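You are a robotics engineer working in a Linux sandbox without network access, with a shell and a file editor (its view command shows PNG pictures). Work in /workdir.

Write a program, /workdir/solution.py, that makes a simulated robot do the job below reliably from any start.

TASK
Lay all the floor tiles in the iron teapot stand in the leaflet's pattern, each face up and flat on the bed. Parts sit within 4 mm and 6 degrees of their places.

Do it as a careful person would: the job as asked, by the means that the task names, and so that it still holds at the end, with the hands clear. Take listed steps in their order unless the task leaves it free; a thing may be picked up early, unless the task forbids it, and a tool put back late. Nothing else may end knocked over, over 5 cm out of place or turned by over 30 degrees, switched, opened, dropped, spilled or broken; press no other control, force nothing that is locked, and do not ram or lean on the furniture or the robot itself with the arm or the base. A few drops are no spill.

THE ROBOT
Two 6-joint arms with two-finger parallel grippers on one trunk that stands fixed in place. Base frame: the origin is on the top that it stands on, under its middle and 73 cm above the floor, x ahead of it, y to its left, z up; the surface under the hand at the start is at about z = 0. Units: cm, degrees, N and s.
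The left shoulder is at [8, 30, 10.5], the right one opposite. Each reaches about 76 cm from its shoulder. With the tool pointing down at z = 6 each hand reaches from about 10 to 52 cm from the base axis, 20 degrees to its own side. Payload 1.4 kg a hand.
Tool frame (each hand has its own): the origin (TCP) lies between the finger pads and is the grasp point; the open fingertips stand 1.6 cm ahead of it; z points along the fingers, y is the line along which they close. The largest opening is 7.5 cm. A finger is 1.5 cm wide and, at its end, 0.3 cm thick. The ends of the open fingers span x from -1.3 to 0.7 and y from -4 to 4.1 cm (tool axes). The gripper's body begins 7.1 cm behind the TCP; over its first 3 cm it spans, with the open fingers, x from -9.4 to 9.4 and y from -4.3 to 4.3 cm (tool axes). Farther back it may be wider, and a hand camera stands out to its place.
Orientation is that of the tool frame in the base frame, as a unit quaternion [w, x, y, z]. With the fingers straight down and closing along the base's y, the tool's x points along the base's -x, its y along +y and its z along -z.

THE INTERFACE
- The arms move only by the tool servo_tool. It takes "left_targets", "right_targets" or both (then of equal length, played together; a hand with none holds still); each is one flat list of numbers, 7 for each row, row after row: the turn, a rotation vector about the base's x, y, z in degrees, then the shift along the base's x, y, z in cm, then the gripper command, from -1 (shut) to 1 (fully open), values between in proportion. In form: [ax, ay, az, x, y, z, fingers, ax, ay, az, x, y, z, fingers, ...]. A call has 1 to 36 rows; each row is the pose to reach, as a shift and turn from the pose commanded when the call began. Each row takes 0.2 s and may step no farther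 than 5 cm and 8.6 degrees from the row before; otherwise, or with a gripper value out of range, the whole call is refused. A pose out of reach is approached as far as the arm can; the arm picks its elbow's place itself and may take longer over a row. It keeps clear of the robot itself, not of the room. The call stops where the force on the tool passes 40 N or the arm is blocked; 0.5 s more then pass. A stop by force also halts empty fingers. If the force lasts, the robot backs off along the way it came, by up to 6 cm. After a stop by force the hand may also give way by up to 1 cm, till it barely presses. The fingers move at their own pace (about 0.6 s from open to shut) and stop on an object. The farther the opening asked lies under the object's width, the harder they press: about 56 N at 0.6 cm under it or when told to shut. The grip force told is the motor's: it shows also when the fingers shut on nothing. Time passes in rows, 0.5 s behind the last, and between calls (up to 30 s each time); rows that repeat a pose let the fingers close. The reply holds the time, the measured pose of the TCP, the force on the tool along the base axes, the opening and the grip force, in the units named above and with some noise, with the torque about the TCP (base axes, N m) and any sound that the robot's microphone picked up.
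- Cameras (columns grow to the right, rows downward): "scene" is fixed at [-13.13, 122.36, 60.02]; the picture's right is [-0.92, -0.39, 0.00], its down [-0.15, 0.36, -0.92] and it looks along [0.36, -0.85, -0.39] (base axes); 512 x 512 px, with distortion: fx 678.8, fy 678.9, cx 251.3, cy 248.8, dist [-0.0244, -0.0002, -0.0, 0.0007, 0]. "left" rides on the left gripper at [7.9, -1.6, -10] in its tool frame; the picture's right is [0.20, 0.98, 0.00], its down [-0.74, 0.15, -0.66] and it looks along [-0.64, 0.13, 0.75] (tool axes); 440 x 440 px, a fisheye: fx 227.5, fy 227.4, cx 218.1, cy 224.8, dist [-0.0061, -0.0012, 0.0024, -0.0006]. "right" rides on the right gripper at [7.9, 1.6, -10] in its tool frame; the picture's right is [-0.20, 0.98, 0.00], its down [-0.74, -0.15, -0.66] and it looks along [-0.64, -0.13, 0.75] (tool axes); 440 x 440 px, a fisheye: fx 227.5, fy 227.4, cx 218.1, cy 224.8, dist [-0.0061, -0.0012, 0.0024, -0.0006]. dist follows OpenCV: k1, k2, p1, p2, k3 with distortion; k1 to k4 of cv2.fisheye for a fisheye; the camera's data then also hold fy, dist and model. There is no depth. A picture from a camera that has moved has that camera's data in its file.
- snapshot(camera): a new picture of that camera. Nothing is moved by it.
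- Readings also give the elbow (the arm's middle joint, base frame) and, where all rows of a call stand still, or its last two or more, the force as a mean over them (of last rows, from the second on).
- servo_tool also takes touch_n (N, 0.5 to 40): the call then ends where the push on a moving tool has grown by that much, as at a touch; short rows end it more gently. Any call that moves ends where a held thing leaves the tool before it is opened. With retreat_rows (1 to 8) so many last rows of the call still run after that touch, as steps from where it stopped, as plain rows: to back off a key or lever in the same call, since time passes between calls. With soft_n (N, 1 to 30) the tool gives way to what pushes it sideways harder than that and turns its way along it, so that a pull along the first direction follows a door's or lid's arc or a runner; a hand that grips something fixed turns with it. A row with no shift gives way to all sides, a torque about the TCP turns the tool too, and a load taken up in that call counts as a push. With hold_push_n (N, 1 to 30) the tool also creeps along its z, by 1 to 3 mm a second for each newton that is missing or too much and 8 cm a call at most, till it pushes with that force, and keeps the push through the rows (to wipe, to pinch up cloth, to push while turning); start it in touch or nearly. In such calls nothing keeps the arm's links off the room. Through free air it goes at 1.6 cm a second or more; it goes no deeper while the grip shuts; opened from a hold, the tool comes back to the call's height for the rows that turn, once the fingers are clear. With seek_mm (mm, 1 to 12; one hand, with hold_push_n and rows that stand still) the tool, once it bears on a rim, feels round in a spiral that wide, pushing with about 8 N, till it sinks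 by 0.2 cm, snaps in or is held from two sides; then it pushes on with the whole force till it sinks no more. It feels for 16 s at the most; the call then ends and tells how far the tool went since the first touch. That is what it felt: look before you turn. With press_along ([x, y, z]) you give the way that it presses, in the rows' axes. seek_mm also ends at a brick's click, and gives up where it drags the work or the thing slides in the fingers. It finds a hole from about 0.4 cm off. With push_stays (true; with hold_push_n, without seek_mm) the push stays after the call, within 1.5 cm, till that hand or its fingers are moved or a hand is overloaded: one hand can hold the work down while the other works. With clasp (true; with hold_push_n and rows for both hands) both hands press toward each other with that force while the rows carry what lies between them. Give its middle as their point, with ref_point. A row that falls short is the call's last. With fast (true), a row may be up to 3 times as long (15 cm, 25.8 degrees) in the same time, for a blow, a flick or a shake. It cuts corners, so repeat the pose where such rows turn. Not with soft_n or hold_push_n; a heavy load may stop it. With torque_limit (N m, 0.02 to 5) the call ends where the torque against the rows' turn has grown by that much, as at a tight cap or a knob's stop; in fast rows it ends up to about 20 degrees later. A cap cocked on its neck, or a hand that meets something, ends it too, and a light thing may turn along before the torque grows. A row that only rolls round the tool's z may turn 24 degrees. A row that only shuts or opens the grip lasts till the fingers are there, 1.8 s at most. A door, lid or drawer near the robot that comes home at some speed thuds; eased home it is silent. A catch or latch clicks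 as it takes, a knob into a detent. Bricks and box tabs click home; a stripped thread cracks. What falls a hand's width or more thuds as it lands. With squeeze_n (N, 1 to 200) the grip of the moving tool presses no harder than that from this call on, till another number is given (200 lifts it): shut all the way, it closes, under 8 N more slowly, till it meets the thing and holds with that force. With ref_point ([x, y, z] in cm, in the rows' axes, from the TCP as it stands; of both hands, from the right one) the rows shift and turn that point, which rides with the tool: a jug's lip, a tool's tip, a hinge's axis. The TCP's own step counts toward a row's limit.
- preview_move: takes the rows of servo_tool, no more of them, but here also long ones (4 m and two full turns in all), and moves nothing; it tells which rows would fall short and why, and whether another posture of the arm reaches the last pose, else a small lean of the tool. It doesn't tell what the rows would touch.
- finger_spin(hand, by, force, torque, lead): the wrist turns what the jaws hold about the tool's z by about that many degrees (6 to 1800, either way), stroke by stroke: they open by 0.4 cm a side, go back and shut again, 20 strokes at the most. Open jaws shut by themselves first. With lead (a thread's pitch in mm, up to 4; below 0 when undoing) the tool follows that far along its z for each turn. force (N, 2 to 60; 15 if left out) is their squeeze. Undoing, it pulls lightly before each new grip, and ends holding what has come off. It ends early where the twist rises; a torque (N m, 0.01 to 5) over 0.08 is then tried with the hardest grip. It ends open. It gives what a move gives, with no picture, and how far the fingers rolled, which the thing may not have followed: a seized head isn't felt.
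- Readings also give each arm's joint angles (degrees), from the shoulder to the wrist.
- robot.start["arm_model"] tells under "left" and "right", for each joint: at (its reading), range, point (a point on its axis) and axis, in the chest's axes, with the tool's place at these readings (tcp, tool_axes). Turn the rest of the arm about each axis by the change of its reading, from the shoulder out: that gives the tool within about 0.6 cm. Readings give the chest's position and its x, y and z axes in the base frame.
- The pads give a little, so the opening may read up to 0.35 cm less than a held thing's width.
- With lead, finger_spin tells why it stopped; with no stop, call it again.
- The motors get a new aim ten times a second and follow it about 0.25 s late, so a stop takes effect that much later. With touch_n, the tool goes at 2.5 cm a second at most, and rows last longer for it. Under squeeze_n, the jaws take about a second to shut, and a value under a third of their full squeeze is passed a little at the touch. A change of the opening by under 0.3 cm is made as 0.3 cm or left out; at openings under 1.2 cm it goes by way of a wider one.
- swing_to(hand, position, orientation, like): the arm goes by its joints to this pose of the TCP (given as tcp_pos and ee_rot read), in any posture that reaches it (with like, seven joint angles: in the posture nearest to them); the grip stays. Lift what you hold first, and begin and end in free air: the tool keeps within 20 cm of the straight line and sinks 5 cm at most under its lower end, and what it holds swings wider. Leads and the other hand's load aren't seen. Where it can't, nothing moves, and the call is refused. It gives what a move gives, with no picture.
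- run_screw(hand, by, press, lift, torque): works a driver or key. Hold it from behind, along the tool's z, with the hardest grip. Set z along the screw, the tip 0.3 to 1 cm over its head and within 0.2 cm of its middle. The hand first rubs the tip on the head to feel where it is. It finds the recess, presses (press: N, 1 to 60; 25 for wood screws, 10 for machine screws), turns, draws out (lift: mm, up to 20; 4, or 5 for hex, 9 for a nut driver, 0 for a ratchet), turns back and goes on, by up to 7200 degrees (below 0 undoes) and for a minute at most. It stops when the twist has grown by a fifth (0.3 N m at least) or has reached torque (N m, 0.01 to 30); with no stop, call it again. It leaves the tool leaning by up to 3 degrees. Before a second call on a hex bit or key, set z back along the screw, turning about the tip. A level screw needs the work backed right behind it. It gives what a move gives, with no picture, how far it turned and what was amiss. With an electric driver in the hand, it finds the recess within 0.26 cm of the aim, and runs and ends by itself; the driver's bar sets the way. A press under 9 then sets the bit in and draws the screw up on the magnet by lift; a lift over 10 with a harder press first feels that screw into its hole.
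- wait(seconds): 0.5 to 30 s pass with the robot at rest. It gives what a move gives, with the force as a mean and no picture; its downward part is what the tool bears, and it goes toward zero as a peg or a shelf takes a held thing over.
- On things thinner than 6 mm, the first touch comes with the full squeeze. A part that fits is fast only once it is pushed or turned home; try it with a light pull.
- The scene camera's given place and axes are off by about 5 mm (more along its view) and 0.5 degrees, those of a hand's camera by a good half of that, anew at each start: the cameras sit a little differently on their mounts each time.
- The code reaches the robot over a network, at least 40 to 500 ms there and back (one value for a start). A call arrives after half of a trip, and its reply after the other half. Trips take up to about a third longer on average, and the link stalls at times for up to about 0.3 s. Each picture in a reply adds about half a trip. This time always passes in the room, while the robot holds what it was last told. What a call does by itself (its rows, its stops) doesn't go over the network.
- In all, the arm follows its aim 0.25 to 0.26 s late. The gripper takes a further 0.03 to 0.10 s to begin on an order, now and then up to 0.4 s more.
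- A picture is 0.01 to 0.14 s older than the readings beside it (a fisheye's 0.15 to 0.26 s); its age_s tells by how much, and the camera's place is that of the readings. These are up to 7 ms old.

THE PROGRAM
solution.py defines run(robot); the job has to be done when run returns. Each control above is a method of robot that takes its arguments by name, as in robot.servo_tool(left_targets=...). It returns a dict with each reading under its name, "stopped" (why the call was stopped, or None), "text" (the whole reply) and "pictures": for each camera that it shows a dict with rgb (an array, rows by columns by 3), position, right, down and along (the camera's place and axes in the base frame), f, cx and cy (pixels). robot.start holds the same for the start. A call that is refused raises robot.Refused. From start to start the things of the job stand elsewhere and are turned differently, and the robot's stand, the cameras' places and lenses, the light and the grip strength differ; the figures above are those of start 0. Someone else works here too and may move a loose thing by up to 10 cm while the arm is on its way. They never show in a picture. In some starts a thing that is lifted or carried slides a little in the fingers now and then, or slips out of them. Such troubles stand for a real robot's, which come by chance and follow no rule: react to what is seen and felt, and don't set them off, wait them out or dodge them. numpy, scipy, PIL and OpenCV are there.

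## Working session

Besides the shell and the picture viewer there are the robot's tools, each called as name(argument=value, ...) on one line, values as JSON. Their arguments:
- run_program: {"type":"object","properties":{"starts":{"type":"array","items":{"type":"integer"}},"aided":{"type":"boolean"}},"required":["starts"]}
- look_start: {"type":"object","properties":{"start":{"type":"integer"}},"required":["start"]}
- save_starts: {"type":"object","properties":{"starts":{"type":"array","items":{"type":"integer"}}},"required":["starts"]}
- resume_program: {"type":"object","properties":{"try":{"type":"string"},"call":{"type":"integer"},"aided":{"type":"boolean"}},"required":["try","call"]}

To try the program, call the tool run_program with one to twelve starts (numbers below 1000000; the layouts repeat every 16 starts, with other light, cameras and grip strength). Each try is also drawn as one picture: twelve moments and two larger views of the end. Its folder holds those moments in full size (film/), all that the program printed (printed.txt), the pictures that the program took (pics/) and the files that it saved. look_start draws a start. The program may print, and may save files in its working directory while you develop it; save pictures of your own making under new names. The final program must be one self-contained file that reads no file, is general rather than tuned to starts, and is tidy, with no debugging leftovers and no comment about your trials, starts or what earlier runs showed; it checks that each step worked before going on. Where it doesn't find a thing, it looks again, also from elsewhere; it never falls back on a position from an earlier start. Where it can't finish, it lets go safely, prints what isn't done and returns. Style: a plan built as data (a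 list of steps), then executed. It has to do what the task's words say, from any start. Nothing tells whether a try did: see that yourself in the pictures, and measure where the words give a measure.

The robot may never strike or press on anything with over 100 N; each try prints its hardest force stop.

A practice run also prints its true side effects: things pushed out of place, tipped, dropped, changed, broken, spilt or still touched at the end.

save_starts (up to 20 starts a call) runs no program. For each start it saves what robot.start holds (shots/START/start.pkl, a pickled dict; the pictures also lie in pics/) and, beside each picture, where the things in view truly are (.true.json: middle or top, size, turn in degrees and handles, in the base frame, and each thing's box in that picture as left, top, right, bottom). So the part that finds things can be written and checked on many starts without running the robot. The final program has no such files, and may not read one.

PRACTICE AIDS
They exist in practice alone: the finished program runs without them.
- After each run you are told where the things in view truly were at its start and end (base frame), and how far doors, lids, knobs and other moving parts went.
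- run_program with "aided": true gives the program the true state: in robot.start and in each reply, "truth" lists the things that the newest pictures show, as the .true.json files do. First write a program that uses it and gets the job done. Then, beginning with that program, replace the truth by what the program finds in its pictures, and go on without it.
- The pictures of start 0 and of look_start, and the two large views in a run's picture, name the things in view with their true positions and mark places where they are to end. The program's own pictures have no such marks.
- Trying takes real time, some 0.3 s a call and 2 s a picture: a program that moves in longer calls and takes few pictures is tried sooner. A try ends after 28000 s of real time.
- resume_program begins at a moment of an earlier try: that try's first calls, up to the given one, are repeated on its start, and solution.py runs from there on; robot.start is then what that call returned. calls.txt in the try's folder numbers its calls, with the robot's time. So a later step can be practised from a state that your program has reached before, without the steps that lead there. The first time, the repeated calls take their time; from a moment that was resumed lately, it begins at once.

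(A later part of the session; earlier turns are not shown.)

run_program(starts=[49,50,51,52,54,55,57,58,60,62])

```text
start 49: the simulator could not run this start; take another

start 50: the program ran to its end; ended at 365 s after 215 calls; force stops 0; side effects: none; picture: runs/018_start50/film.png
truly, at the start (base frame, cm): iron teapot stand middle [42.0, 17.2, 1.1], turned -134.0 degrees; long border tile middle [55.2, 15.5, 0.6], turned -135.0 degrees; long border tile middle [32.0, 22.4, 0.6], turned 44.0 degrees; short border tile middle [44.2, 40.3, 0.6], turned -42.0 degrees; short border tile middle [28.7, -21.6, 0.6], turned -156.0 degrees; small triangle tile middle [59.3, 37.5, 0.6], turned 122.0 degrees; small triangle tile middle [79.0, 23.8, 0.6], turned 122.0 degrees; small triangle tile middle [18.0, -21.3, 0.6], turned 29.0 degrees; small triangle tile middle [17.2, 1.6, 0.6], turned -150.0 degrees; large triangle tile middle [49.4, 60.0, 0.6], turned 17.0 degrees; large triangle tile middle [34.0, 47.0, 0.6], turned 15.0 degrees; large triangle tile middle [18.3, 25.6, 0.6], turned 147.0 degrees; large triangle tile middle [0.1, 15.1, 0.6], turned 72.0 degrees; flower tile middle [77.4, 42.2, 0.6], turned 115.0 degrees; flower tile middle [22.6, -5.1, 0.6], turned -62.0 degrees; flower tile middle [70.2, 35.7, 0.6], turned 119.0 degrees
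truly, at the end (base frame, cm): iron teapot stand middle [42.0, 17.2, 1.1], turned -134.0 degrees; long border tile middle [55.2, 15.5, 0.6], turned -135.0 degrees; long border tile middle [32.0, 22.4, 0.6], turned 44.0 degrees; short border tile middle [44.2, 40.3, 0.6], turned -42.0 degrees; short border tile middle [28.7, -21.6, 0.6], turned -156.0 degrees; small triangle tile middle [40.8, 35.2, 0.6], turned 94.0 degrees; small triangle tile middle [79.0, 23.8, 0.6], turned 122.0 degrees; small triangle tile middle [18.0, -21.3, 0.6], turned 29.0 degrees; small triangle tile middle [17.2, 1.6, 0.6], turned -150.0 degrees; large triangle tile middle [35.4, 40.0, 0.6], turned 17.0 degrees; large triangle tile middle [34.0, 47.0, 0.6], turned 15.0 degrees; large triangle tile middle [18.3, 25.6, 0.6], turned 147.0 degrees; large triangle tile middle [0.1, 15.1, 0.6], turned 72.0 degrees; flower tile middle [77.4, 42.2, 0.6], turned 115.0 degrees; flower tile middle [22.6, -5.1, 0.6], turned -62.0 degrees; flower tile middle [30.7, 32.5, 0.6], turned 144.0 degrees
164 fetch the far tiles: a pose is out of the left arm's reach
173 fetch the far tiles: a red flower isn't to be seen where it lay
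175 fetch the far tiles: the left arm stopped: stopped in row 20 (left hand): the arm was blocked; the commanded pose is now the measu
177 fetch the far tiles: the left arm stopped: it fell short
179 fetch the far tiles: the left arm stopped: it fell short
181 fetch the far tiles: the left arm stopped: it fell short
183 fetch the far tiles: the left arm stopped: it fell short
185 fetch the far tiles: the left arm stopped: it fell short
187 fetch the far tiles: the left arm stopped: it fell short
189 fetch the far tiles: the left arm stopped: it fell short
191 fetch the far tiles: the left arm stopped: it fell short
193 fetch the far tiles: the left arm stopped: it fell short
195 fetch the far tiles: the left arm stopped: it fell short
197 fetch the far tiles: the left arm stopped: it fell short
199 fetch the far tiles: the left arm stopped: it fell short
201 fetch the far tiles: the left arm stopped: it fell short
203 fetch the far tiles: the left arm stopped: it fell short
205 fetch the far tiles: the left arm stopped: it fell short
207 fetch the far tiles: the left arm stopped: it fell short
209 fetch the far tiles: the left arm stopped: it fell short
209 Not done: fetch the far tiles; lay the long border at (0, 4.7); lay the long border at (0, -4.7); lay the short border at (11.9, 0
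211 take the hands away: the left arm stopped: it fell short
213 take the hands away: the left arm stopped: it fell short
215 take the hands away: the left arm stopped: it fell short
215 Not done: take the hands away
real 687 cpu 108

start 51: the program ran to its end; ended at 756 s after 395 calls; force stops 0; side effects: none; picture: runs/018_start51/film.png
truly, at the start (base frame, cm): iron teapot stand middle [40.0, -14.8, 1.1], turned -39.0 degrees; long border tile middle [53.2, -10.4, 0.6], turned -45.0 degrees; long border tile middle [34.6, -39.3, 0.6], turned -163.0 degrees; short border tile middle [16.0, -18.0, 0.6], turned 153.0 degrees; short border tile middle [59.7, -42.5, 0.6], turned -153.0 degrees; small triangle tile middle [8.0, 5.4, 0.6], turned 70.0 degrees; small triangle tile middle [15.2, 2.6, 0.6], turned -27.0 degrees; small triangle tile middle [67.3, -35.1, 0.6], turned 128.0 degrees; small triangle tile middle [68.8, -46.5, 0.6], turned -110.0 degrees; large triangle tile middle [29.5, 6.5, 0.6], turned -132.0 degrees; large triangle tile middle [30.5, -26.0, 0.6], turned -88.0 degrees; large triangle tile middle [75.8, -22.0, 0.6], turned -39.0 degrees; large triangle tile middle [64.0, -28.0, 0.6], turned 12.0 degrees; flower tile middle [36.6, 17.2, 0.6], turned -44.0 degrees; flower tile middle [42.9, -49.6, 0.6], turned -128.0 degrees; flower tile middle [15.5, 15.7, 0.6], turned 22.0 degrees
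truly, at the end (base frame, cm): iron teapot stand middle [40.0, -14.8, 1.1], turned -39.0 degrees; long border tile middle [53.2, -10.4, 0.6], turned -45.0 degrees; long border tile middle [34.6, -39.3, 0.6], turned -163.0 degrees; short border tile middle [16.0, -18.0, 0.6], turned 153.0 degrees; short border tile middle [42.4, -32.6, 0.6], turned 176.0 degrees; small triangle tile middle [8.0, 5.4, 0.6], turned 70.0 degrees; small triangle tile middle [15.2, 2.6, 0.6], turned -27.0 degrees; small triangle tile middle [40.1, -28.2, 0.6], turned 144.0 degrees; small triangle tile middle [68.8, -46.5, 0.6], turned -110.0 degrees; large triangle tile middle [29.5, 6.5, 0.6], turned -132.0 degrees; large triangle tile middle [30.5, -26.0, 0.6], turned -88.0 degrees; large triangle tile middle [32.9, -31.1, 0.6], turned 76.0 degrees; large triangle tile middle [37.8, -43.2, 0.6], turned 12.0 degrees; flower tile middle [36.6, 17.2, 0.6], turned -44.0 degrees; flower tile middle [42.9, -49.6, 0.6], turned -128.0 degrees; flower tile middle [15.5, 15.7, 0.6], turned 22.0 degrees
279 fetch the far tiles: no hand can get at a small triangle
285 fetch the far tiles: no hand can get at a small triangle
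291 fetch the far tiles: no hand can get at a small triangle
297 fetch the far tiles: no hand can get at a small triangle
303 fetch the far tiles: no hand can get at a small triangle
309 fetch the far tiles: no hand can get at a small triangle
315 fetch the far tiles: no hand can get at a small triangle
321 fetch the far tiles: no hand can get at a small triangle
327 fetch the far tiles: no hand can get at a small triangle
333 fetch the far tiles: no hand can get at a small triangle
339 fetch the far tiles: no hand can get at a small triangle
345 fetch the far tiles: no hand can get at a small triangle
351 fetch the far tiles: no hand can get at a small triangle
357 fetch the far tiles: no hand can get at a small triangle
363 fetch the far tiles: no hand can get at a small triangle
369 fetch the far tiles: no hand can get at a small triangle
375 fetch the far tiles: no hand can get at a small triangle
381 fetch the far tiles: no hand can get at a small triangle
387 fetch the far tiles: no hand can get at a small triangle
393 fetch the far tiles: no hand can get at a small triangle
393 Not done: fetch the far tiles; lay the long border at (0, 4.7); lay the long border at (0, -4.7); lay the short border at (11.9, 0
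real 1017 cpu 164

start 52: the program ran to its end; ended at 1584 s after 962 calls; force stops 0; side effects: none; picture: runs/018_start52/film.png
truly, at the start (base frame, cm): iron teapot stand middle [39.9, -21.1, 1.1], turned -45.0 degrees; long border tile middle [49.0, -15.6, 0.6], turned 139.0 degrees; long border tile middle [35.7, -49.0, 0.6], turned -29.0 degrees; short border tile middle [24.2, 10.5, 0.6], turned -170.0 degrees; short border tile middle [57.6, -41.3, 0.6], turned 100.0 degrees; small triangle tile middle [20.3, -27.3, 0.6], turned -173.0 degrees; small triangle tile middle [21.8, -0.5, 0.6], turned -156.0 degrees; small triangle tile middle [46.4, -46.8, 0.6], turned -70.0 degrees; small triangle tile middle [32.5, -31.0, 0.6], turned 88.0 degrees; large triangle tile middle [13.2, -22.9, 0.6], turned -153.0 degrees; large triangle tile middle [7.1, -10.4, 0.6], turned 20.0 degrees; large triangle tile middle [73.7, -32.4, 0.6], turned -28.0 degrees; large triangle tile middle [51.8, -51.9, 0.6], turned 12.0 degrees; flower tile middle [36.0, 8.8, 0.6], turned 115.0 degrees; flower tile middle [38.0, -37.5, 0.6], turned -14.0 degrees; flower tile middle [9.0, 3.2, 0.6], turned 147.0 degrees
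truly, at the end (base frame, cm): iron teapot stand middle [39.9, -21.1, 1.1], turned -45.0 degrees; long border tile middle [49.0, -15.6, 0.6], turned 139.0 degrees; long border tile middle [37.3, -43.9, 1.8], turned -30.0 degrees; short border tile middle [24.2, 10.5, 0.6], turned -170.0 degrees; short border tile middle [27.8, -30.0, 0.6], turned 99.0 degrees; small triangle tile middle [20.3, -27.3, 0.6], turned -173.0 degrees; small triangle tile middle [21.8, -0.5, 0.6], turned -156.0 degrees; small triangle tile middle [46.4, -46.8, 0.6], turned -70.0 degrees; small triangle tile middle [32.5, -31.0, 0.6], turned 88.0 degrees; large triangle tile middle [13.2, -22.9, 0.6], turned -153.0 degrees; large triangle tile middle [7.1, -10.4, 0.6], turned 20.0 degrees; large triangle tile middle [39.8, -45.0, 0.6], turned -16.0 degrees; large triangle tile middle [29.9, -40.0, 0.6], turned -18.0 degrees; flower tile middle [36.0, 8.8, 0.6], turned 115.0 degrees; flower tile middle [38.0, -37.5, 0.6], turned -14.0 degrees; flower tile middle [9.0, 3.2, 0.6], turned 147.0 degrees
195 lay the long border at (0, 4.7): the right arm stopped: stopped in row 5 (right hand): the held thing left the tool; the commanded
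281 lay the long border at (0, 4.7): not found: long border, small triangle, large triangle
365 lay the long border at (0, 4.7): not found: long border, small triangle, large triangle
459 lay the long border at (0, 4.7): not found: long border, small triangle, large triangle
543 lay the long border at (0, 4.7): not found: long border, small triangle, large triangle
627 lay the long border at (0, 4.7): not found: long border, small triangle, large triangle
711 lay the long border at (0, 4.7): not found: long border, small triangle, large triangle
795 lay the long border at (0, 4.7): not found: long border, small triangle, large triangle
876 lay the long border at (0, 4.7): not found: long border, small triangle, large triangle
960 lay the long border at (0, 4.7): not found: long border, small triangle, large triangle
960 Not done: lay the long border at (0, 4.7); lay the long border at (0, -4.7); lay the short border at (11.9, 0); lay the short bord
real 1666 cpu 270

start 54: the program ran to its end; ended at 581 s after 279 calls; force stops 0; side effects: none; picture: runs/018_start54/film.png
truly, at the start (base frame, cm): iron teapot stand middle [32.5, -15.0, 1.1], turned -90.0 degrees; long border tile middle [45.2, -11.5, 0.6], turned -83.0 degrees; long border tile middle [21.1, -16.4, 0.6], turned -101.0 degrees; short border tile middle [28.0, 12.1, 0.6], turned 36.0 degrees; short border tile middle [56.0, -48.7, 0.6], turned 152.0 degrees; small triangle tile middle [16.5, 8.4, 0.6], turned 85.0 degrees; small triangle tile middle [40.0, 4.9, 0.6], turned 160.0 degrees; small triangle tile middle [42.2, -42.2, 0.6], turned 91.0 degrees; small triangle tile middle [17.2, -37.9, 0.6], turned -88.0 degrees; large triangle tile middle [47.2, 13.3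, 0.6], turned -114.0 degrees; large triangle tile middle [52.0, -40.1, 0.6], turned 4.0 degrees; large triangle tile middle [35.4, -42.8, 0.6], turned -93.0 degrees; flower tile middle [9.5, -4.9, 0.6], turned -90.0 degrees; flower tile middle [44.2, -28.1, 0.6], turned -152.0 degrees; flower tile middle [39.1, 29.2, 0.6], turned -139.0 degrees; tile leaflet middle [62.1, -14.4, 13.3], turned -93.0 degrees
truly, at the end (base frame, cm): iron teapot stand middle [32.5, -15.0, 1.1], turned -90.0 degrees; long border tile middle [37.2, -15.0, 2.0], turned -90.0 degrees; long border tile middle [27.8, -15.0, 2.0], turned -90.0 degrees; short border tile middle [32.4, -27.0, 2.0], turned 0.0 degrees; short border tile middle [32.4, -3.1, 2.0], turned 0.0 degrees; small triangle tile middle [16.5, 8.4, 0.6], turned 85.0 degrees; small triangle tile middle [40.0, 4.9, 0.6], turned 160.0 degrees; small triangle tile middle [42.2, -42.2, 0.6], turned 91.0 degrees; small triangle tile middle [17.2, -37.9, 0.6], turned -88.0 degrees; large triangle tile middle [47.2, 13.3, 0.6], turned -114.0 degrees; large triangle tile middle [39.5, -37.1, 0.6], turned 34.0 degrees; large triangle tile middle [35.4, -42.8, 0.6], turned -93.0 degrees; flower tile middle [9.5, -4.9, 0.6], turned -90.0 degrees; flower tile middle [44.2, -28.1, 0.6], turned -152.0 degrees
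250 lay the short border at (-11.9, 0): the short border at (-11.9, 0) doesn't lie right
253 lay the short border at (-11.9, 0): the short border at (-11.9, 0) doesn't lie right
256 lay the short border at (-11.9, 0): the short border at (-11.9, 0) doesn't lie right
259 lay the short border at (-11.9, 0): the short border at (-11.9, 0) doesn't lie right
262 lay the short border at (-11.9, 0): the short border at (-11.9, 0) doesn't lie right
265 lay the short border at (-11.9, 0): the short border at (-11.9, 0) doesn't lie right
268 lay the short border at (-11.9, 0): the short border at (-11.9, 0) doesn't lie right
271 lay the short border at (-11.9, 0): the short border at (-11.9, 0) doesn't lie right
274 lay the short border at (-11.9, 0): the short border at (-11.9, 0) doesn't lie right
277 lay the short border at (-11.9, 0): the short border at (-11.9, 0) doesn't lie right
277 Not done: lay the short border at (-11.9, 0); lay the small triangle at (9.885, 2.685); lay the small triangle at (9.885, -2.685);
real 895 cpu 117

start 55: the program ran to its end; ended at 2302 s after 1015 calls; force stops 0; side effects: none; picture: runs/018_start55/film.png
truly, at the start (base frame, cm): iron teapot stand middle [39.9, -22.7, 1.1], turned -45.0 degrees; long border tile middle [45.3, -13.7, 0.6], turned -41.0 degrees; long border tile middle [37.1, -35.7, 0.6], turned -53.0 degrees; short border tile middle [10.4, -9.8, 0.6], turned 53.0 degrees; short border tile middle [60.4, -43.1, 0.6], turned -80.0 degrees; small triangle tile middle [30.1, -0.4, 0.6], turned 14.0 degrees; small triangle tile middle [19.0, -14.3, 0.6], turned 106.0 degrees; small triangle tile middle [55.0, -56.2, 0.6], turned 56.0 degrees; small triangle tile middle [35.3, -50.9, 0.6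], turned 94.0 degrees; large triangle tile middle [32.2, 12.5, 0.6], turned 150.0 degrees; large triangle tile middle [23.1, -35.3, 0.6], turned -76.0 degrees; large triangle tile middle [48.2, -49.4, 0.6], turned 0.0 degrees; large triangle tile middle [45.8, -63.1, 0.6], turned 39.0 degrees; flower tile middle [23.9, -8.7, 0.6], turned -152.0 degrees; flower tile middle [69.8, -35.5, 0.6], turned -157.0 degrees; flower tile middle [12.0, 3.0, 0.6], turned 154.0 degrees
truly, at the end (base frame, cm): iron teapot stand middle [39.9, -22.7, 1.1], turned -45.0 degrees; long border tile middle [43.2, -19.2, 2.0], turned -45.0 degrees; long border tile middle [36.5, -26.0, 2.0], turned -45.0 degrees; short border tile middle [31.5, -14.3, 2.0], turned 45.0 degrees; short border tile middle [48.3, -31.2, 2.0], turned -135.0 degrees; small triangle tile middle [35.0, -13.7, 2.0], turned 0.0 degrees; small triangle tile middle [31.0, -17.8, 2.0], turned 90.0 degrees; small triangle tile middle [49.1, -27.8, 2.0], turned -90.0 degrees; small triangle tile middle [44.9, -31.8, 2.0], turned 180.0 degrees; large triangle tile middle [43.9, -23.8, 2.0], turned 135.0 degrees; large triangle tile middle [35.9, -21.3, 2.0], turned -46.0 degrees; large triangle tile middle [41.1, -26.7, 2.0], turned -45.0 degrees; large triangle tile middle [38.7, -18.7, 2.0], turned 135.0 degrees; flower tile middle [34.7, -17.5, 2.0], turned -180.0 degrees; flower tile middle [45.0, -27.8, 2.0], turned 90.0 degrees; flower tile middle [40.0, -22.7, 2.0], turned 0.0 degrees
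real 2335 cpu 198

start 57: the program ran to its end; ended at 2651 s after 1099 calls; force stops 1, the hardest at 40 N; side effects: none; picture: runs/018_start57/film.png
truly, at the start (base frame, cm): iron teapot stand middle [35.6, -23.7, 1.1], turned -80.0 degrees; long border tile middle [48.2, -38.0, 0.6], turned 90.0 degrees; long border tile middle [20.5, -25.4, 0.6], turned -86.0 degrees; short border tile middle [45.7, 15.7, 0.6], turned 161.0 degrees; short border tile middle [35.6, -51.8, 0.6], turned -89.0 degrees; small triangle tile middle [49.6, 4.4, 0.6], turned 91.0 degrees; small triangle tile middle [24.4, 0.7, 0.6], turned -13.0 degrees; small triangle tile middle [24.9, -67.0, 0.6], turned 142.0 degrees; large triangle tile middle [14.4, -4.2, 0.6], turned -127.0 degrees; large triangle tile middle [11.3, -14.7, 0.6], turned -150.0 degrees; large triangle tile middle [22.9, -52.6, 0.6], turned -166.0 degrees; large triangle tile middle [41.8, -57.3, 0.6], turned -90.0 degrees; flower tile middle [27.9, 14.4, 0.6], turned 20.0 degrees; flower tile middle [12.2, -41.7, 0.6], turned -157.0 degrees; flower tile middle [0.6, -17.1, 0.6], turned -33.0 degrees; tile leaflet middle [61.9, -20.9, 13.3], turned -92.0 degrees
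truly, at the end (base frame, cm): iron teapot stand middle [35.6, -23.7, 1.1], turned -80.0 degrees; long border tile middle [30.9, -24.5, 2.0], turned 100.0 degrees; long border tile middle [40.3, -22.8, 2.0], turned -80.0 degrees; short border tile middle [37.5, -35.5, 2.0], turned 10.0 degrees; short border tile middle [33.6, -11.8, 2.0], turned 10.0 degrees; small triangle tile middle [34.5, -34.1, 2.0], turned 145.0 degrees; small triangle tile middle [31.2, -14.4, 2.0], turned 57.0 degrees; small triangle tile middle [36.8, -13.3, 2.0], turned -35.0 degrees; small triangle tile middle [40.0, -33.1, 2.0], turned -125.0 degrees; large triangle tile middle [37.1, -20.1, 2.0], turned 100.0 degrees; large triangle tile middle [33.1, -20.4, 2.0], turned -81.0 degrees; large triangle tile middle [34.4, -27.6, 2.0], turned -79.0 degrees; large triangle tile middle [38.2, -27.1, 2.0], turned 99.0 degrees; flower tile middle [34.4, -16.5, 2.0], turned -35.0 degrees; flower tile middle [36.6, -31.1, 2.0], turned 145.0 degrees; flower tile middle [35.4, -23.6, 2.0], turned -125.0 degrees
317 lay the small triangle at (-9.885, 2.685): the left arm stopped: it fell short
333 lay the small triangle at (-9.885, 2.685): the left arm stopped: it fell short
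343 lay the small triangle at (-9.885, 2.685): the left arm stopped: stopped in row 32 (left hand): the arm was blocked (arm near the 
357 lay the small triangle at (-9.885, 2.685): the left arm stopped: it fell short
475 lay the small triangle at (-9.885, -2.685): the left arm stopped: it fell short
486 lay the small triangle at (-9.885, -2.685): the left arm stopped: it fell short
497 lay the small triangle at (-9.885, -2.685): the left arm stopped: it fell short
508 lay the small triangle at (-9.885, -2.685): the left arm stopped: it fell short
519 lay the small triangle at (-9.885, -2.685): the left arm stopped: it fell short
631 lay the red flower at (7.2, 0): the left arm stopped: stopped in row 11 (left hand): the force on the tool passed its limit at 40 
1088 check the whole pattern: the short border at (-11.9, 0) doesn't lie right
real 2578 cpu 269

start 58: the program ran to its end; ended at 2212 s after 857 calls; force stops 0; side effects: none; picture: runs/018_start58/film.png
truly, at the start (base frame, cm): iron teapot stand middle [31.5, -37.5, 1.1], turned -89.0 degrees; long border tile middle [45.7, -28.5, 0.6], turned 94.0 degrees; long border tile middle [20.2, -39.1, 0.6], turned -87.0 degrees; short border tile middle [12.1, 0.4, 0.6], turned -36.0 degrees; short border tile middle [9.1, -48.2, 0.6], turned 108.0 degrees; small triangle tile middle [15.0, -35.8, 0.6], turned -76.0 degrees; small triangle tile middle [47.2, -11.9, 0.6], turned 63.0 degrees; small triangle tile middle [30.7, -67.9, 0.6], turned 29.0 degrees; small triangle tile middle [29.7, -59.6, 0.6], turned 9.0 degrees; large triangle tile middle [29.1, -11.0, 0.6], turned 65.0 degrees; large triangle tile middle [27.0, 12.4, 0.6], turned -164.0 degrees; large triangle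 tile middle [52.3, -59.7, 0.6], turned -117.0 degrees; large triangle tile middle [18.6, -64.4, 0.6], turned 60.0 degrees; flower tile middle [40.8, -61.8, 0.6], turned 149.0 degrees; flower tile middle [35.4, 6.0, 0.6], turned -72.0 degrees; tile leaflet middle [64.7, -31.6, 13.3], turned -92.0 degrees
truly, at the end (base frame, cm): iron teapot stand middle [31.5, -37.5, 1.1], turned -89.0 degrees; long border tile middle [36.3, -37.4, 2.0], turned -89.0 degrees; long border tile middle [26.7, -37.6, 2.0], turned -89.0 degrees; short border tile middle [31.7, -49.5, 2.0], turned 1.0 degrees; short border tile middle [31.2, -25.5, 2.0], turned -179.0 degrees; small triangle tile middle [29.0, -47.6, 2.0], turned 136.0 degrees; small triangle tile middle [34.5, -47.5, 2.0], turned -134.0 degrees; small triangle tile middle [34.1, -27.4, 2.0], turned -44.0 degrees; small triangle tile middle [28.6, -27.6, 2.0], turned 46.0 degrees; large triangle tile middle [29.3, -33.9, 2.0], turned -89.0 degrees; large triangle tile middle [33.2, -41.2, 2.0], turned 91.0 degrees; large triangle tile middle [29.5, -41.3, 2.0], turned -89.0 degrees; large triangle tile middle [33.4, -34.1, 2.0], turned 91.0 degrees; flower tile middle [31.3, -30.3, 2.0], turned 135.0 degrees; flower tile middle [31.8, -45.0, 2.0], turned -44.0 degrees; flower tile middle [31.4, -37.5, 2.0], turned -44.0 degrees
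real 2268 cpu 173

start 60: the program ran to its end; ended at 349 s after 176 calls; force stops 0; side effects: none; picture: runs/018_start60/film.png
truly, at the start (base frame, cm): iron teapot stand middle [33.4, -6.0, 1.1], turned -91.0 degrees; long border tile middle [44.3, -4.6, 0.6], turned -92.0 degrees; long border tile middle [21.5, -12.9, 0.6], turned -87.0 degrees; short border tile middle [31.9, 18.8, 0.6], turned -1.0 degrees; short border tile middle [40.5, -31.2, 0.6], turned -114.0 degrees; small triangle tile middle [23.0, 37.5, 0.6], turned 3.0 degrees; small triangle tile middle [16.0, -16.8, 0.6], turned -100.0 degrees; small triangle tile middle [8.4, -0.6, 0.6], turned 46.0 degrees; large triangle tile middle [51.5, 26.5, 0.6], turned 137.0 degrees; large triangle tile middle [36.1, -47.3, 0.6], turned -168.0 degrees; large triangle tile middle [32.2, -36.0, 0.6], turned 92.0 degrees; flower tile middle [51.7, 13.5, 0.6], turned 146.0 degrees; flower tile middle [20.9, -30.8, 0.6], turned 111.0 degrees; flower tile middle [36.3, 35.1, 0.6], turned 49.0 degrees; tile leaflet middle [58.1, -13.3, 13.3], turned -88.0 degrees
truly, at the end (base frame, cm): iron teapot stand middle [33.4, -6.0, 1.1], turned -91.0 degrees; long border tile middle [19.5, -22.7, 1.4], turned -44.0 degrees; long border tile middle [28.7, -6.0, 2.0], turned -91.0 degrees; short border tile middle [31.9, 18.8, 0.6], turned -1.0 degrees; short border tile middle [40.5, -31.2, 0.6], turned -114.0 degrees; small triangle tile middle [14.9, 3.3, 0.6], turned 104.0 degrees; small triangle tile middle [23.0, 37.5, 0.6], turned 3.0 degrees; large triangle tile middle [51.5, 26.5, 0.6], turned 137.0 degrees; large triangle tile middle [36.1, -47.3, 0.6], turned -168.0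 degrees; large triangle tile middle [32.2, -36.0, 0.6], turned 92.0 degrees; flower tile middle [38.0, 25.7, 0.6], turned -125.0 degrees; flower tile middle [20.9, -30.8, 0.6], turned 111.0 degrees; flower tile middle [36.3, 35.1, 0.6], turned 49.0 degrees
132 lay the long border at (0, -4.7): a long border has slipped in the fingers
138 lay the long border at (0, -4.7): Matrix is not positive definite
142 lay the long border at (0, -4.7): Matrix is not positive definite
146 lay the long border at (0, -4.7): Matrix is not positive definite
150 lay the long border at (0, -4.7): Matrix is not positive definite
154 lay the long border at (0, -4.7): Matrix is not positive definite
158 lay the long border at (0, -4.7): Matrix is not positive definite
162 lay the long border at (0, -4.7): Matrix is not positive definite
166 lay the long border at (0, -4.7): Matrix is not positive definite
170 lay the long border at (0, -4.7): Matrix is not positive definite
170 Not done: lay the long border at (0, -4.7); lay the short border at (11.9, 0); lay the short border at (-11.9, 0); lay the small t
173 take the hands away: the right arm stopped: stopped in row 17 (right hand): the held thing left the tool; the commanded pose is no
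real 735 cpu 120

start 62: the program ran to its end; ended at 2116 s after 973 calls; force stops 0; side effects: none; picture: runs/018_start62/film.png
truly, at the start (base frame, cm): iron teapot stand middle [39.5, 16.5, 1.1], turned -135.0 degrees; long border tile middle [43.3, 3.7, 0.6], turned -137.0 degrees; long border tile middle [35.3, 33.1, 0.6], turned -154.0 degrees; short border tile middle [75.0, 21.3, 0.6], turned -56.0 degrees; short border tile middle [23.8, -2.7, 0.6], turned -143.0 degrees; small triangle tile middle [46.7, 43.8, 0.6], turned 38.0 degrees; small triangle tile middle [62.5, 40.2, 0.6], turned 55.0 degrees; small triangle tile middle [26.4, -22.3, 0.6], turned 52.0 degrees; small triangle tile middle [35.6, -12.2, 0.6], turned -44.0 degrees; large triangle tile middle [53.0, 49.9, 0.6], turned 134.0 degrees; large triangle tile middle [51.9, 34.0, 0.6], turned -19.0 degrees; large triangle tile middle [29.4, -7.7, 0.6], turned -126.0 degrees; large triangle tile middle [15.6, 5.5, 0.6], turned 155.0 degrees; flower tile middle [72.7, 40.4, 0.6], turned -175.0 degrees; flower tile middle [17.4, 20.8, 0.6], turned 131.0 degrees; flower tile middle [38.0, 55.4, 0.6], turned 120.0 degrees
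truly, at the end (base frame, cm): iron teapot stand middle [39.5, 16.5, 1.1], turned -135.0 degrees; long border tile middle [42.9, 13.2, 2.0], turned -135.0 degrees; long border tile middle [36.1, 19.9, 2.0], turned -135.0 degrees; short border tile middle [48.0, 25.0, 2.0], turned -45.0 degrees; short border tile middle [30.9, 8.2, 2.0], turned 135.0 degrees; small triangle tile middle [48.7, 21.6, 2.0], turned -90.0 degrees; small triangle tile middle [44.6, 25.5, 2.0], turned 0.0 degrees; small triangle tile middle [34.4, 7.7, 2.0], turned 179.0 degrees; small triangle tile middle [30.3, 11.5, 2.0], turned 90.0 degrees; large triangle tile middle [35.5, 15.5, 2.0], turned -135.0 degrees; large triangle tile middle [38.4, 12.6, 2.0], turned 44.0 degrees; large triangle tile middle [43.4, 17.7, 2.0], turned 45.0 degrees; large triangle tile middle [40.8, 20.5, 2.0], turned -135.0 degrees; flower tile middle [44.6, 21.6, 2.0], turned -91.0 degrees; flower tile middle [34.3, 11.5, 2.0], turned 0.0 degrees; flower tile middle [39.4, 16.5, 2.0], turned 0.0 degrees
476 lay the small triangle at (-9.885, 2.685): the fingers missed a small triangle
802 lay the large triangle at (3.6, -1.82): a large triangle has slipped in the fingers
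real 2218 cpu 178
```

```bash
cd /workdir && wc src/*.py && cat src/10_geometry.py src/20_things.py src/30_arm.py
```

```text
  151   637  4589 src/10_geometry.py
  115   696  5425 src/20_things.py
  158  1007  7678 src/30_arm.py
  240  1568 13189 src/40_vision.py
  427  2560 21983 src/50_world.py
  221  1366 10792 src/60_motion.py
  230  1474 11845 src/70_choices.py
  378  1666 16599 src/80_skills.py
   41   134  1288 src/90_plan.py
 1961 11108 93388 total
"""Lays the fifteen floor tiles in the iron teapot stand, in the leaflet's pattern and order.

The hands first look over the table. Every picture is matched with models of the tiles and the
stand, and one Kalman filter keeps both their places and the errors of the arms. Tiles out of
reach are fetched. Each tile is then pinched by its upper edge, measured in the fingers, lowered
into its place and checked there.

Lengths are in cm, angles in radians, poses are 4 x 4 matrices.
"""
from collections import Counter
from dataclasses import dataclass, field, replace
from itertools import islice, product

import cv2
import numpy as np
from numpy.linalg import inv, norm, solve
from scipy import ndimage
from scipy.optimize import minimize
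from scipy.spatial import ConvexHull
from scipy.spatial.transform import Rotation

# ------------------------------------------------------------------------------------ geometry

DEG = np.pi / 180
X, Y, Z = np.eye(3)


def pose(rotation, position):
    result = np.eye(4)
    result[:3, :3], result[:3, 3] = rotation, position
    return result


def shift(vector):
    return pose(np.eye(3), vector)


def turn(vector):
    return pose(cv2.Rodrigues(np.array(vector, float))[0], 0)


def twist(six):
    """The pose made of a shift and a rotation vector."""
    return shift(six[:3]) @ turn(six[3:])


def untwist(frame):
    return np.concatenate([frame[:3, 3], Rotation.from_matrix(frame[:3, :3]).as_rotvec()])


def between(start, end, pace, swing):
    """Poses that lead from one pose to another, in even steps of at most this shift and turn."""
    step = untwist(inv(start) @ end)
    count = int(max(norm(step[:3]) / pace, norm(step[3:]) / swing)) + 1
    return [start @ twist(step * (n + 1) / count) for n in range(count)]


def level(x, y, yaw, z=0.0):
    return shift([x, y, z]) @ turn(yaw * Z)


def flatten(frame):
    """x, y and yaw of a pose that is about level."""
    yaw = np.arctan2(frame[1, 0] - frame[0, 1], frame[0, 0] + frame[1, 1])
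    return np.array([frame[0, 3], frame[1, 3], yaw])


def tilt_of(frame):
    return np.arccos(np.clip(frame[2, 2], -1, 1))


def apply(frame, points):
    return points @ frame[:3, :3].T + frame[:3, 3]


def unit(vectors):
    return vectors / (norm(vectors, axis=-1, keepdims=True) + 1e-12)


def wrap(angle, period=2 * np.pi):
    return (angle + period / 2) % period - period / 2


def bearing(vector):
    return np.arctan2(vector[1], vector[0])


def apart(a, b):
    """The distance between two poses as seen from above."""
    return norm(a[:2, 3] - b[:2, 3])


def is_near(a, b, distance, degrees):
    return apart(a, b) < distance and abs(flatten(inv(a) @ b)[2]) < degrees * DEG


def slope(function, size, step=1e-4):
    """The Jacobian of a function at zero."""
    base = function(np.zeros(size))
    return np.array([function(step * e) - base for e in np.eye(size)]).T / step


def rectangle(length, width):
    return np.array([[-1, -1], [1, -1], [1, 1], [-1, 1]]) * [length / 2, width / 2]


def triangle(base):
    return np.array([[-2, -1], [2, -1], [0, 1]]) * base / 4


def raised(outline, *heights):
    return np.vstack([np.c_[outline, np.full(len(outline), z)] for z in heights])


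def placed(outline, frame):
    """An outline as seen from above when it lies at the frame."""
    return apply(frame, raised(outline, 0))[:, :2]


def sides(outline):
    """The ends and the outward normal of each side of an outline."""
    for a, b in zip(outline, np.roll(outline, -1, 0)):
        yield a, b, np.cross(unit(np.r_[b - a, 0]), Z)


def faces(corners):
    """The planes that bound the convex solid with these corners."""
    return np.unique(ConvexHull(corners).equations.round(5), axis=0)


def outside(planes, points):
    """How far, at least, each point lies outside a convex solid."""
    return (points @ planes[:, :-1].T + planes[:, -1]).max(-1)


def gap(first, second):
    """How far, at least, two convex outlines are apart; below zero where they overlap."""
    def beyond(a, b):
        normals = unit(np.roll(a, -1, 0) - a) @ [[0, -1], [1, 0]]
        return ((b @ normals.T).min(0) - (a * normals).sum(1)).max()
    return max(beyond(first, second), beyond(second, first))


def hides(planes, eye, points, margin):
    """Which of the points a convex solid, grown by the margin, hides from the eye."""
    rate = (points - eye) @ planes[:, :3].T + 1e-9
    when = (margin - planes[:, :3] @ eye - planes[:, 3]) / rate
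    enters = np.where(rate < 0, when, 0).max(1, initial=0)
    return enters < np.where(rate > 0, when, 1).min(1, initial=0.997)



# ------------------------------------------------------------------------------------ the things

THICK, BED, RIM = 1.2, 1.42, 2.1
STAND_OUTSIDE, STAND_INSIDE = rectangle(27.65, 13.25), rectangle(26.1, 11.7)
HANDLES = rectangle(32.9, 7.0)
TABLE, GREEN, WARM, LIGHT, DARK, BLUE, OTHER = range(7)  # what a pixel's colour looks like


class Edges:
    """Points along a thing's edges, with the normals of the two faces that meet there."""

    def __init__(self, lines):
        rows = [(a + at * unit(b - a), unit(b - a), first, second, weight, number)
                for number, (a, b, first, second, weight) in enumerate(lines)
                for at in np.linspace(0.25, norm(b - a) - 0.25, int(6 + 1.5 * norm(b - a)))]
        self.points, self.along, self.first, self.second, self.weight, self.line = map(
            np.array, zip(*rows))
        self.column = np.unique(self.points[:, :2].round(3), axis=0, return_inverse=True)[1].ravel()


def wall_edges(outline, low, high, low_weight):
    for a, b, normal in sides(outline):
        yield np.r_[a, high], np.r_[b, high], Z, normal, 1.0
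        yield np.r_[a, low], np.r_[b, low], normal, normal, low_weight


@dataclass(eq=False)
class Kind:
    """A kind of thing. Its tone is its brightness, warmth and greenness beside the table."""
    name: str
    outline: np.ndarray
    period: float
    colour: int
    tone: tuple
    height: float = THICK
    edges: Edges = None

    def __post_init__(self):
        self.radius = norm(self.outline, axis=1).max()
        self.corners = raised(self.outline, 0, self.height)
        self.solid = faces(self.corners)
        self.edges = self.edges or Edges(wall_edges(self.outline, 0.05, self.height - 0.03, 0.5))
        self.inset = self.edges.points - 0.25 * self.edges.second if self.height == THICK else None
        self.border = self.edges.points[self.edges.weight == 1]
        self.ring = np.vstack([np.linspace([*a, 0], [*b, 0], int(norm(b - a)) + 3) + 1.5 * normal
                               for a, b, normal in sides(self.outline)])
        grid = np.mgrid[-1:1:12j, -1:1:12j].reshape(2, -1).T * self.outline.max(0)
        self.top = raised(grid[outside(faces(self.outline), grid) < -0.25], self.height)

    def turned_like(self, frame, other):
        """Of the poses that look the same as the frame, the one nearest to the other."""
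        yaw = flatten(inv(frame) @ other)[2]
        return frame @ level(0, 0, yaw - wrap(yaw, self.period))


STAND = Kind("stand", STAND_OUTSIDE, np.pi, GREEN, (-0.08, -0.02, 0.12), RIM,
             Edges([*wall_edges(STAND_OUTSIDE, 0.95, 2.06, 0.2),
                    *wall_edges(STAND_INSIDE[::-1], BED, 2.06, 0.2)]))
LONG = Kind("long border", rectangle(21.5, 2.1), np.pi, WARM, (-0.43, 0.49, -0.09))
SHORT = Kind("short border", rectangle(11.5, 2.1), np.pi, WARM, (0.17, 0.6, 0.12))
SMALL = Kind("small triangle", triangle(4.9), 2 * np.pi, LIGHT, (0.39, 0.11, 0.02))
LARGE = Kind("large triangle", triangle(6.9), 2 * np.pi, DARK, (-0.68, 0.0, -0.04))
RED_FLOWER = Kind("red flower", rectangle(4.98, 4.98), np.pi / 2, WARM, (-0.12, 0.78, -0.06))
BLUE_FLOWER = Kind("blue flower", rectangle(4.98, 4.98), np.pi / 2, BLUE, (0.05, -0.25, 0.0))
TILES = (LONG, SHORT, SMALL, RED_FLOWER, LARGE, BLUE_FLOWER)
RIM_PARTS = [np.array([a, b, d, c])
             for (a, b, _), (c, d, _) in zip(sides(STAND_OUTSIDE), sides(STAND_INSIDE))]
RIM_SOLIDS = [faces(raised(part, 0.95, 2.0)) for part in RIM_PARTS]
# The stand as seen from above: outlines with their heights.
RELIEF = [(STAND_OUTSIDE, BED), *((part, RIM) for part in RIM_PARTS),
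          *((rectangle(2.7, 7.0) + [x, 0], RIM) for x in (-15.1, 15.1))]
STAND_SOLIDS = [faces(raised(outline, 0, top)) for outline, top in RELIEF]

# The leaflet leans back from its front edge, which is its x axis. The wall is behind its foot.
LEAFLET = np.array([[x, y, z] for x in (-21, 21) for y, z in [(0, 0), (15.3, 26.5), (19.3, 0)]])
LEAFLET_PICTURES = np.array(list(product((-13.2, 0, 13.3), (0.16, 0.44, 0.73))))

FOOT_PLATES = [rectangle(7, 20) + [6, y] for y in (30, -30)]
FEET = [rectangle(10, 10), *FOOT_PLATES]  # where the robot stands on the table

# Tiles are set this far outward of their places, to leave room for those that follow.
LEEWAY = {LONG: (0, 0.04), SHORT: (0.04, 0), SMALL: (0.11, 0.09), RED_FLOWER: (0.11, 0),
          LARGE: (0.07, 0.1), BLUE_FLOWER: (0, 0)}


@dataclass(eq=False)
class Slot:
    """A tile's place in the stand."""
    kind: Kind
    x: float
    y: float
    degrees: float

    def __post_init__(self):
        self.pose = level(self.x, self.y, self.degrees * DEG, BED)
        self.aim = shift([*np.sign([self.x, self.y]) * LEEWAY[self.kind], 0]) @ self.pose
        self.mouth = RIM if self.kind in (LONG, SHORT) else BED + THICK  # the top of its surround

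    def __str__(self):
        return f"{self.kind.name} at ({self.x}, {self.y})"


PATTERN = [
    Slot(LONG, 0, 4.7, 0), Slot(LONG, 0, -4.7, 0),
    Slot(SHORT, 11.9, 0, 90), Slot(SHORT, -11.9, 0, 90),
    Slot(SMALL, 9.885, 2.685, -45), Slot(SMALL, 9.885, -2.685, -135),
    Slot(SMALL, -9.885, 2.685, 45), Slot(SMALL, -9.885, -2.685, 135),
    Slot(RED_FLOWER, 7.2, 0, 45), Slot(RED_FLOWER, -7.2, 0, 45),
    Slot(LARGE, 3.6, 1.82, 180), Slot(LARGE, 3.6, -1.82, 0),
    Slot(LARGE, -3.6, 1.82, 180), Slot(LARGE, -3.6, -1.82, 0),
    Slot(BLUE_FLOWER, 0, 0, 45),
]
NEEDED = Counter(slot.kind for slot in PATTERN)

# ------------------------------------------------------------------------------------ the arms

# The hand's frame lies between the fingertips. With the fingers down its z is up and its x points
# away from the camera; the fingers close along its y.
TCP_TO_HAND = shift([0.12, 0, 1.23]) @ turn(np.pi * Y)
WRIST_TO_HAND = shift([4.4, 0, 16.6]) @ TCP_TO_HAND
SHOULDER_OUT, UPPER_ARM, FOREARM, FOREARM_BEND, WRIST = 2.0, 26.4, 25.224, 13.76 * DEG, 7.41
JOINT_LOW = np.array([-145, -85, 24, -86, 5, -115]) * DEG
JOINT_HIGH = np.array([170, 115, 170, 86, 175, 115]) * DEG
SHOULDER, SIDEWAYS = np.eye(6)[1], np.eye(6)[[0, 3, 5]]  # the joints that make the last small moves
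OPEN = 7.5
# Cuts through a finger: height, least and greatest x, inner and outer y beyond half the opening.
FINGER = [(0.0, -0.59, 0.59, -0.05, 0.19), (2.7, -0.65, 2.91, 0.04, 0.64),
          (6.77, -0.63, 6.41, 0.18, 2.35), (8.5, -0.73, 6.6, 0.18, 2.35)]


class Trouble(Exception):
    """A step did not go as planned."""


class NoWay(Trouble):
    """A move was not begun, for want of reach or room."""


def finger_cuts(opening, side):
    return np.array([[[x, side * (y + opening / 2), z] for x, y in product((x0, x1), (y0, y1))]
                     for z, x0, x1, y0, y1 in FINGER])


def loads(q):
    """The pull of the arm's own weight on each joint, roughly."""
    upper, fore, tool = np.sin(np.cumsum(q[1:4]) - [0, FOREARM_BEND, 0])
    return np.array([0, upper + 0.8 * fore + 0.2 * tool, fore + 0.3 * tool, tool, np.cos(q[4]), q[5]])


def stiction(q):
    """How far each joint's friction lets it trail its aim."""
    return ([0.35, 0.2, 0.2, 0.55, 0.55, 0.75] + abs(loads(q)) * [0, 0.85, 0.63, 0.9, 0, 0]) * DEG


class Arm:
    """One arm as its motors know it: kinematics, readings and the pose last commanded."""

    def __init__(self, robot, name, side):
        self.robot, self.name, self.side = robot, name, side
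        self.base = np.array([6.0, 30.0 * side, 10.49])
        self.read(robot.start)
        self.aim = self.hand(self.joints)
        self.grip, self.parked = OPEN, self.posture(-60 * DEG, 17, 12)
        picture = robot.start["pictures"][name]
        axes = Rotation.from_matrix(np.array([picture[axis] for axis in ("right", "down", "along")]).T)
        self.mount = inv(self.aim) @ pose(axes.as_matrix(), picture["position"])

    def links(self, q):
        """The frames of the shoulder, the elbow, the two wrist joints and the hand."""
        shoulder = (shift(self.base) @ turn(-self.side * q[0] * Z) @ shift(SHOULDER_OUT * X)
                    @ turn(q[1] * Y))
        elbow = shoulder @ shift(UPPER_ARM * Z) @ turn((q[2] - FOREARM_BEND) * Y)
        pitch = elbow @ shift(FOREARM * Z) @ turn((q[3] + FOREARM_BEND) * Y)
        wrist = pitch @ shift(WRIST * Z)
        hand = (wrist @ turn(self.side * (np.pi / 2 - q[4]) * X) @ turn(-self.side * q[5] * Z)
                @ WRIST_TO_HAND)
        return np.array([shoulder, elbow, pitch, wrist, hand])

    def hand(self, q):
        return self.links(q)[-1]

    def solve(self, hand):
        """The joint angles for a pose of the hand; NaN where it is out of reach."""
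        wrist = hand @ inv(WRIST_TO_HAND)
        x, y, z = wrist[:3, 3] - self.base
        heading = np.arctan2(y, x)
        local = turn(-heading * Z) @ wrist
        pitch = np.arctan2(local[0, 2], local[2, 2]) % (2 * np.pi)
        out, up = np.hypot(x, y) - SHOULDER_OUT - WRIST * np.sin(pitch), z - WRIST * np.cos(pitch)
        cosine = (out ** 2 + up ** 2 - UPPER_ARM ** 2 - FOREARM ** 2) / (2 * UPPER_ARM * FOREARM)
        if abs(cosine) > 1:
            return np.full(6, np.nan)
        bend = np.arccos(cosine)
        lift = np.arctan2(out, up) - np.arctan2(FOREARM * np.sin(bend), UPPER_ARM + FOREARM * cosine)
        return np.array([-self.side * heading, lift, bend + FOREARM_BEND,
                         pitch - lift - bend - FOREARM_BEND,
                         np.pi / 2 + self.side * np.arcsin(np.clip(local[1, 2], -1, 1)),
                         -self.side * np.arctan2(local[1, 0], local[1, 1])])

    def posture(self, heading, out, up, tilt=0.0, roll=0.0):
        """Joint angles by the first joint's angle, the wrist's reach and the fingertips' height."""
        hand = level(*self.base[:2], -self.side * heading) @ shift([out, 0, up + 17.83])
        q = self.solve(hand @ turn((np.pi - tilt) * Y) @ WRIST_TO_HAND)
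        return np.r_[q[:5], roll]

    def own_room(self, q):
        """How much nearer the camera and the wrist may come to the upper arm."""
        shoulder, _, _, wrist, hand = self.links(q)
        camera = (inv(shoulder) @ hand @ self.mount)[:2, 3]
        return min(norm(camera) - 7.3, apart(wrist, shift(self.base)) + 0.4 * max(hand[2, 3], 6) - 20.4)

    def read(self, reply):
        """Takes the joint angles from a reply, refined by its finer reading of the position."""
        q = np.delete(reply[f"{self.name}_joint angles"], 2) * DEG

        def tcp(change):
            return (self.hand(q + change) @ inv(TCP_TO_HAND))[:3, 3]
        rates = slope(tcp, 6)
        miss = reply[f"{self.name}_tcp_pos"] - tcp(0)
        self.joints = q + rates.T @ solve(rates @ rates.T + 400 * np.eye(3), miss)
        self.opening = reply[f"{self.name}_gripper_width"]

    def commanded(self):
        q = self.solve(self.aim)
        return self.joints if np.isnan(q).any() else q

    def drive(self):
        """Which way each joint is being driven, from -1 to 1."""
        return np.clip((self.commanded() - self.joints) / stiction(self.joints), -1, 1) ** 3

    def targets(self, hands, opening):
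        """Poses of the hand as rows for servo_tool."""
        start, rows = self.aim @ inv(TCP_TO_HAND), []
        for hand in hands:
            tcp = hand @ inv(TCP_TO_HAND)
            rows += [*untwist(tcp @ inv(start))[3:] / DEG, *(tcp - start)[:3, 3], 2 * opening / OPEN - 1]
        return {f"{self.name}_targets": [float(value) for value in rows]}

    def balks_at(self, way, opening):
        """Whether the robot would keep the arm from the last of these postures, to spare its body."""
        try:
            text = self.robot.preview_move(**self.targets(map(self.hand, way), opening))["text"]
        except self.robot.Refused:
            return False
        return "robot's body" in text and "last pose" in text

    def play(self, hands, **options):
        """Takes the hand through these poses."""
        hands = [hand for ends in zip([self.aim, *hands], hands)
                 for hand in between(*ends, 4.7, 8.5 * DEG)]
        for part in (hands[first:first + 36] for first in range(0, len(hands), 36)):
            try:
                reply = self.robot.servo_tool(**self.targets(part, self.grip), **options)
            except self.robot.Refused as refusal:
                raise Trouble(f"the {self.name} arm refused to move: {refusal}") from refusal
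            self.read(reply)
            self.aim = part[-1]
            if reply["stopped"] or "out of reach" in reply["text"]:
                self.aim = self.hand(self.joints)
                raise Trouble(f"the {self.name} arm stopped: {reply['stopped'] or 'it fell short'}")

    def rock(self, q, joints=(1, 1, -1, 1, 1, 1)):
        """Rocks joints about q, less and less, so that they don't stick short of it."""
        ends = [q + stiction(q) * joints * size * (-1) ** n
                for n, size in enumerate(np.linspace(1.45, 0.6, 13))]
        self.play([self.hand(end) for end in [q, *np.repeat(ends, 2, axis=0), q]])

    def set_fingers(self, opening, **options):
        self.grip = float(np.clip(opening, 0, OPEN))
        self.play([self.aim] * 2, **options)
```

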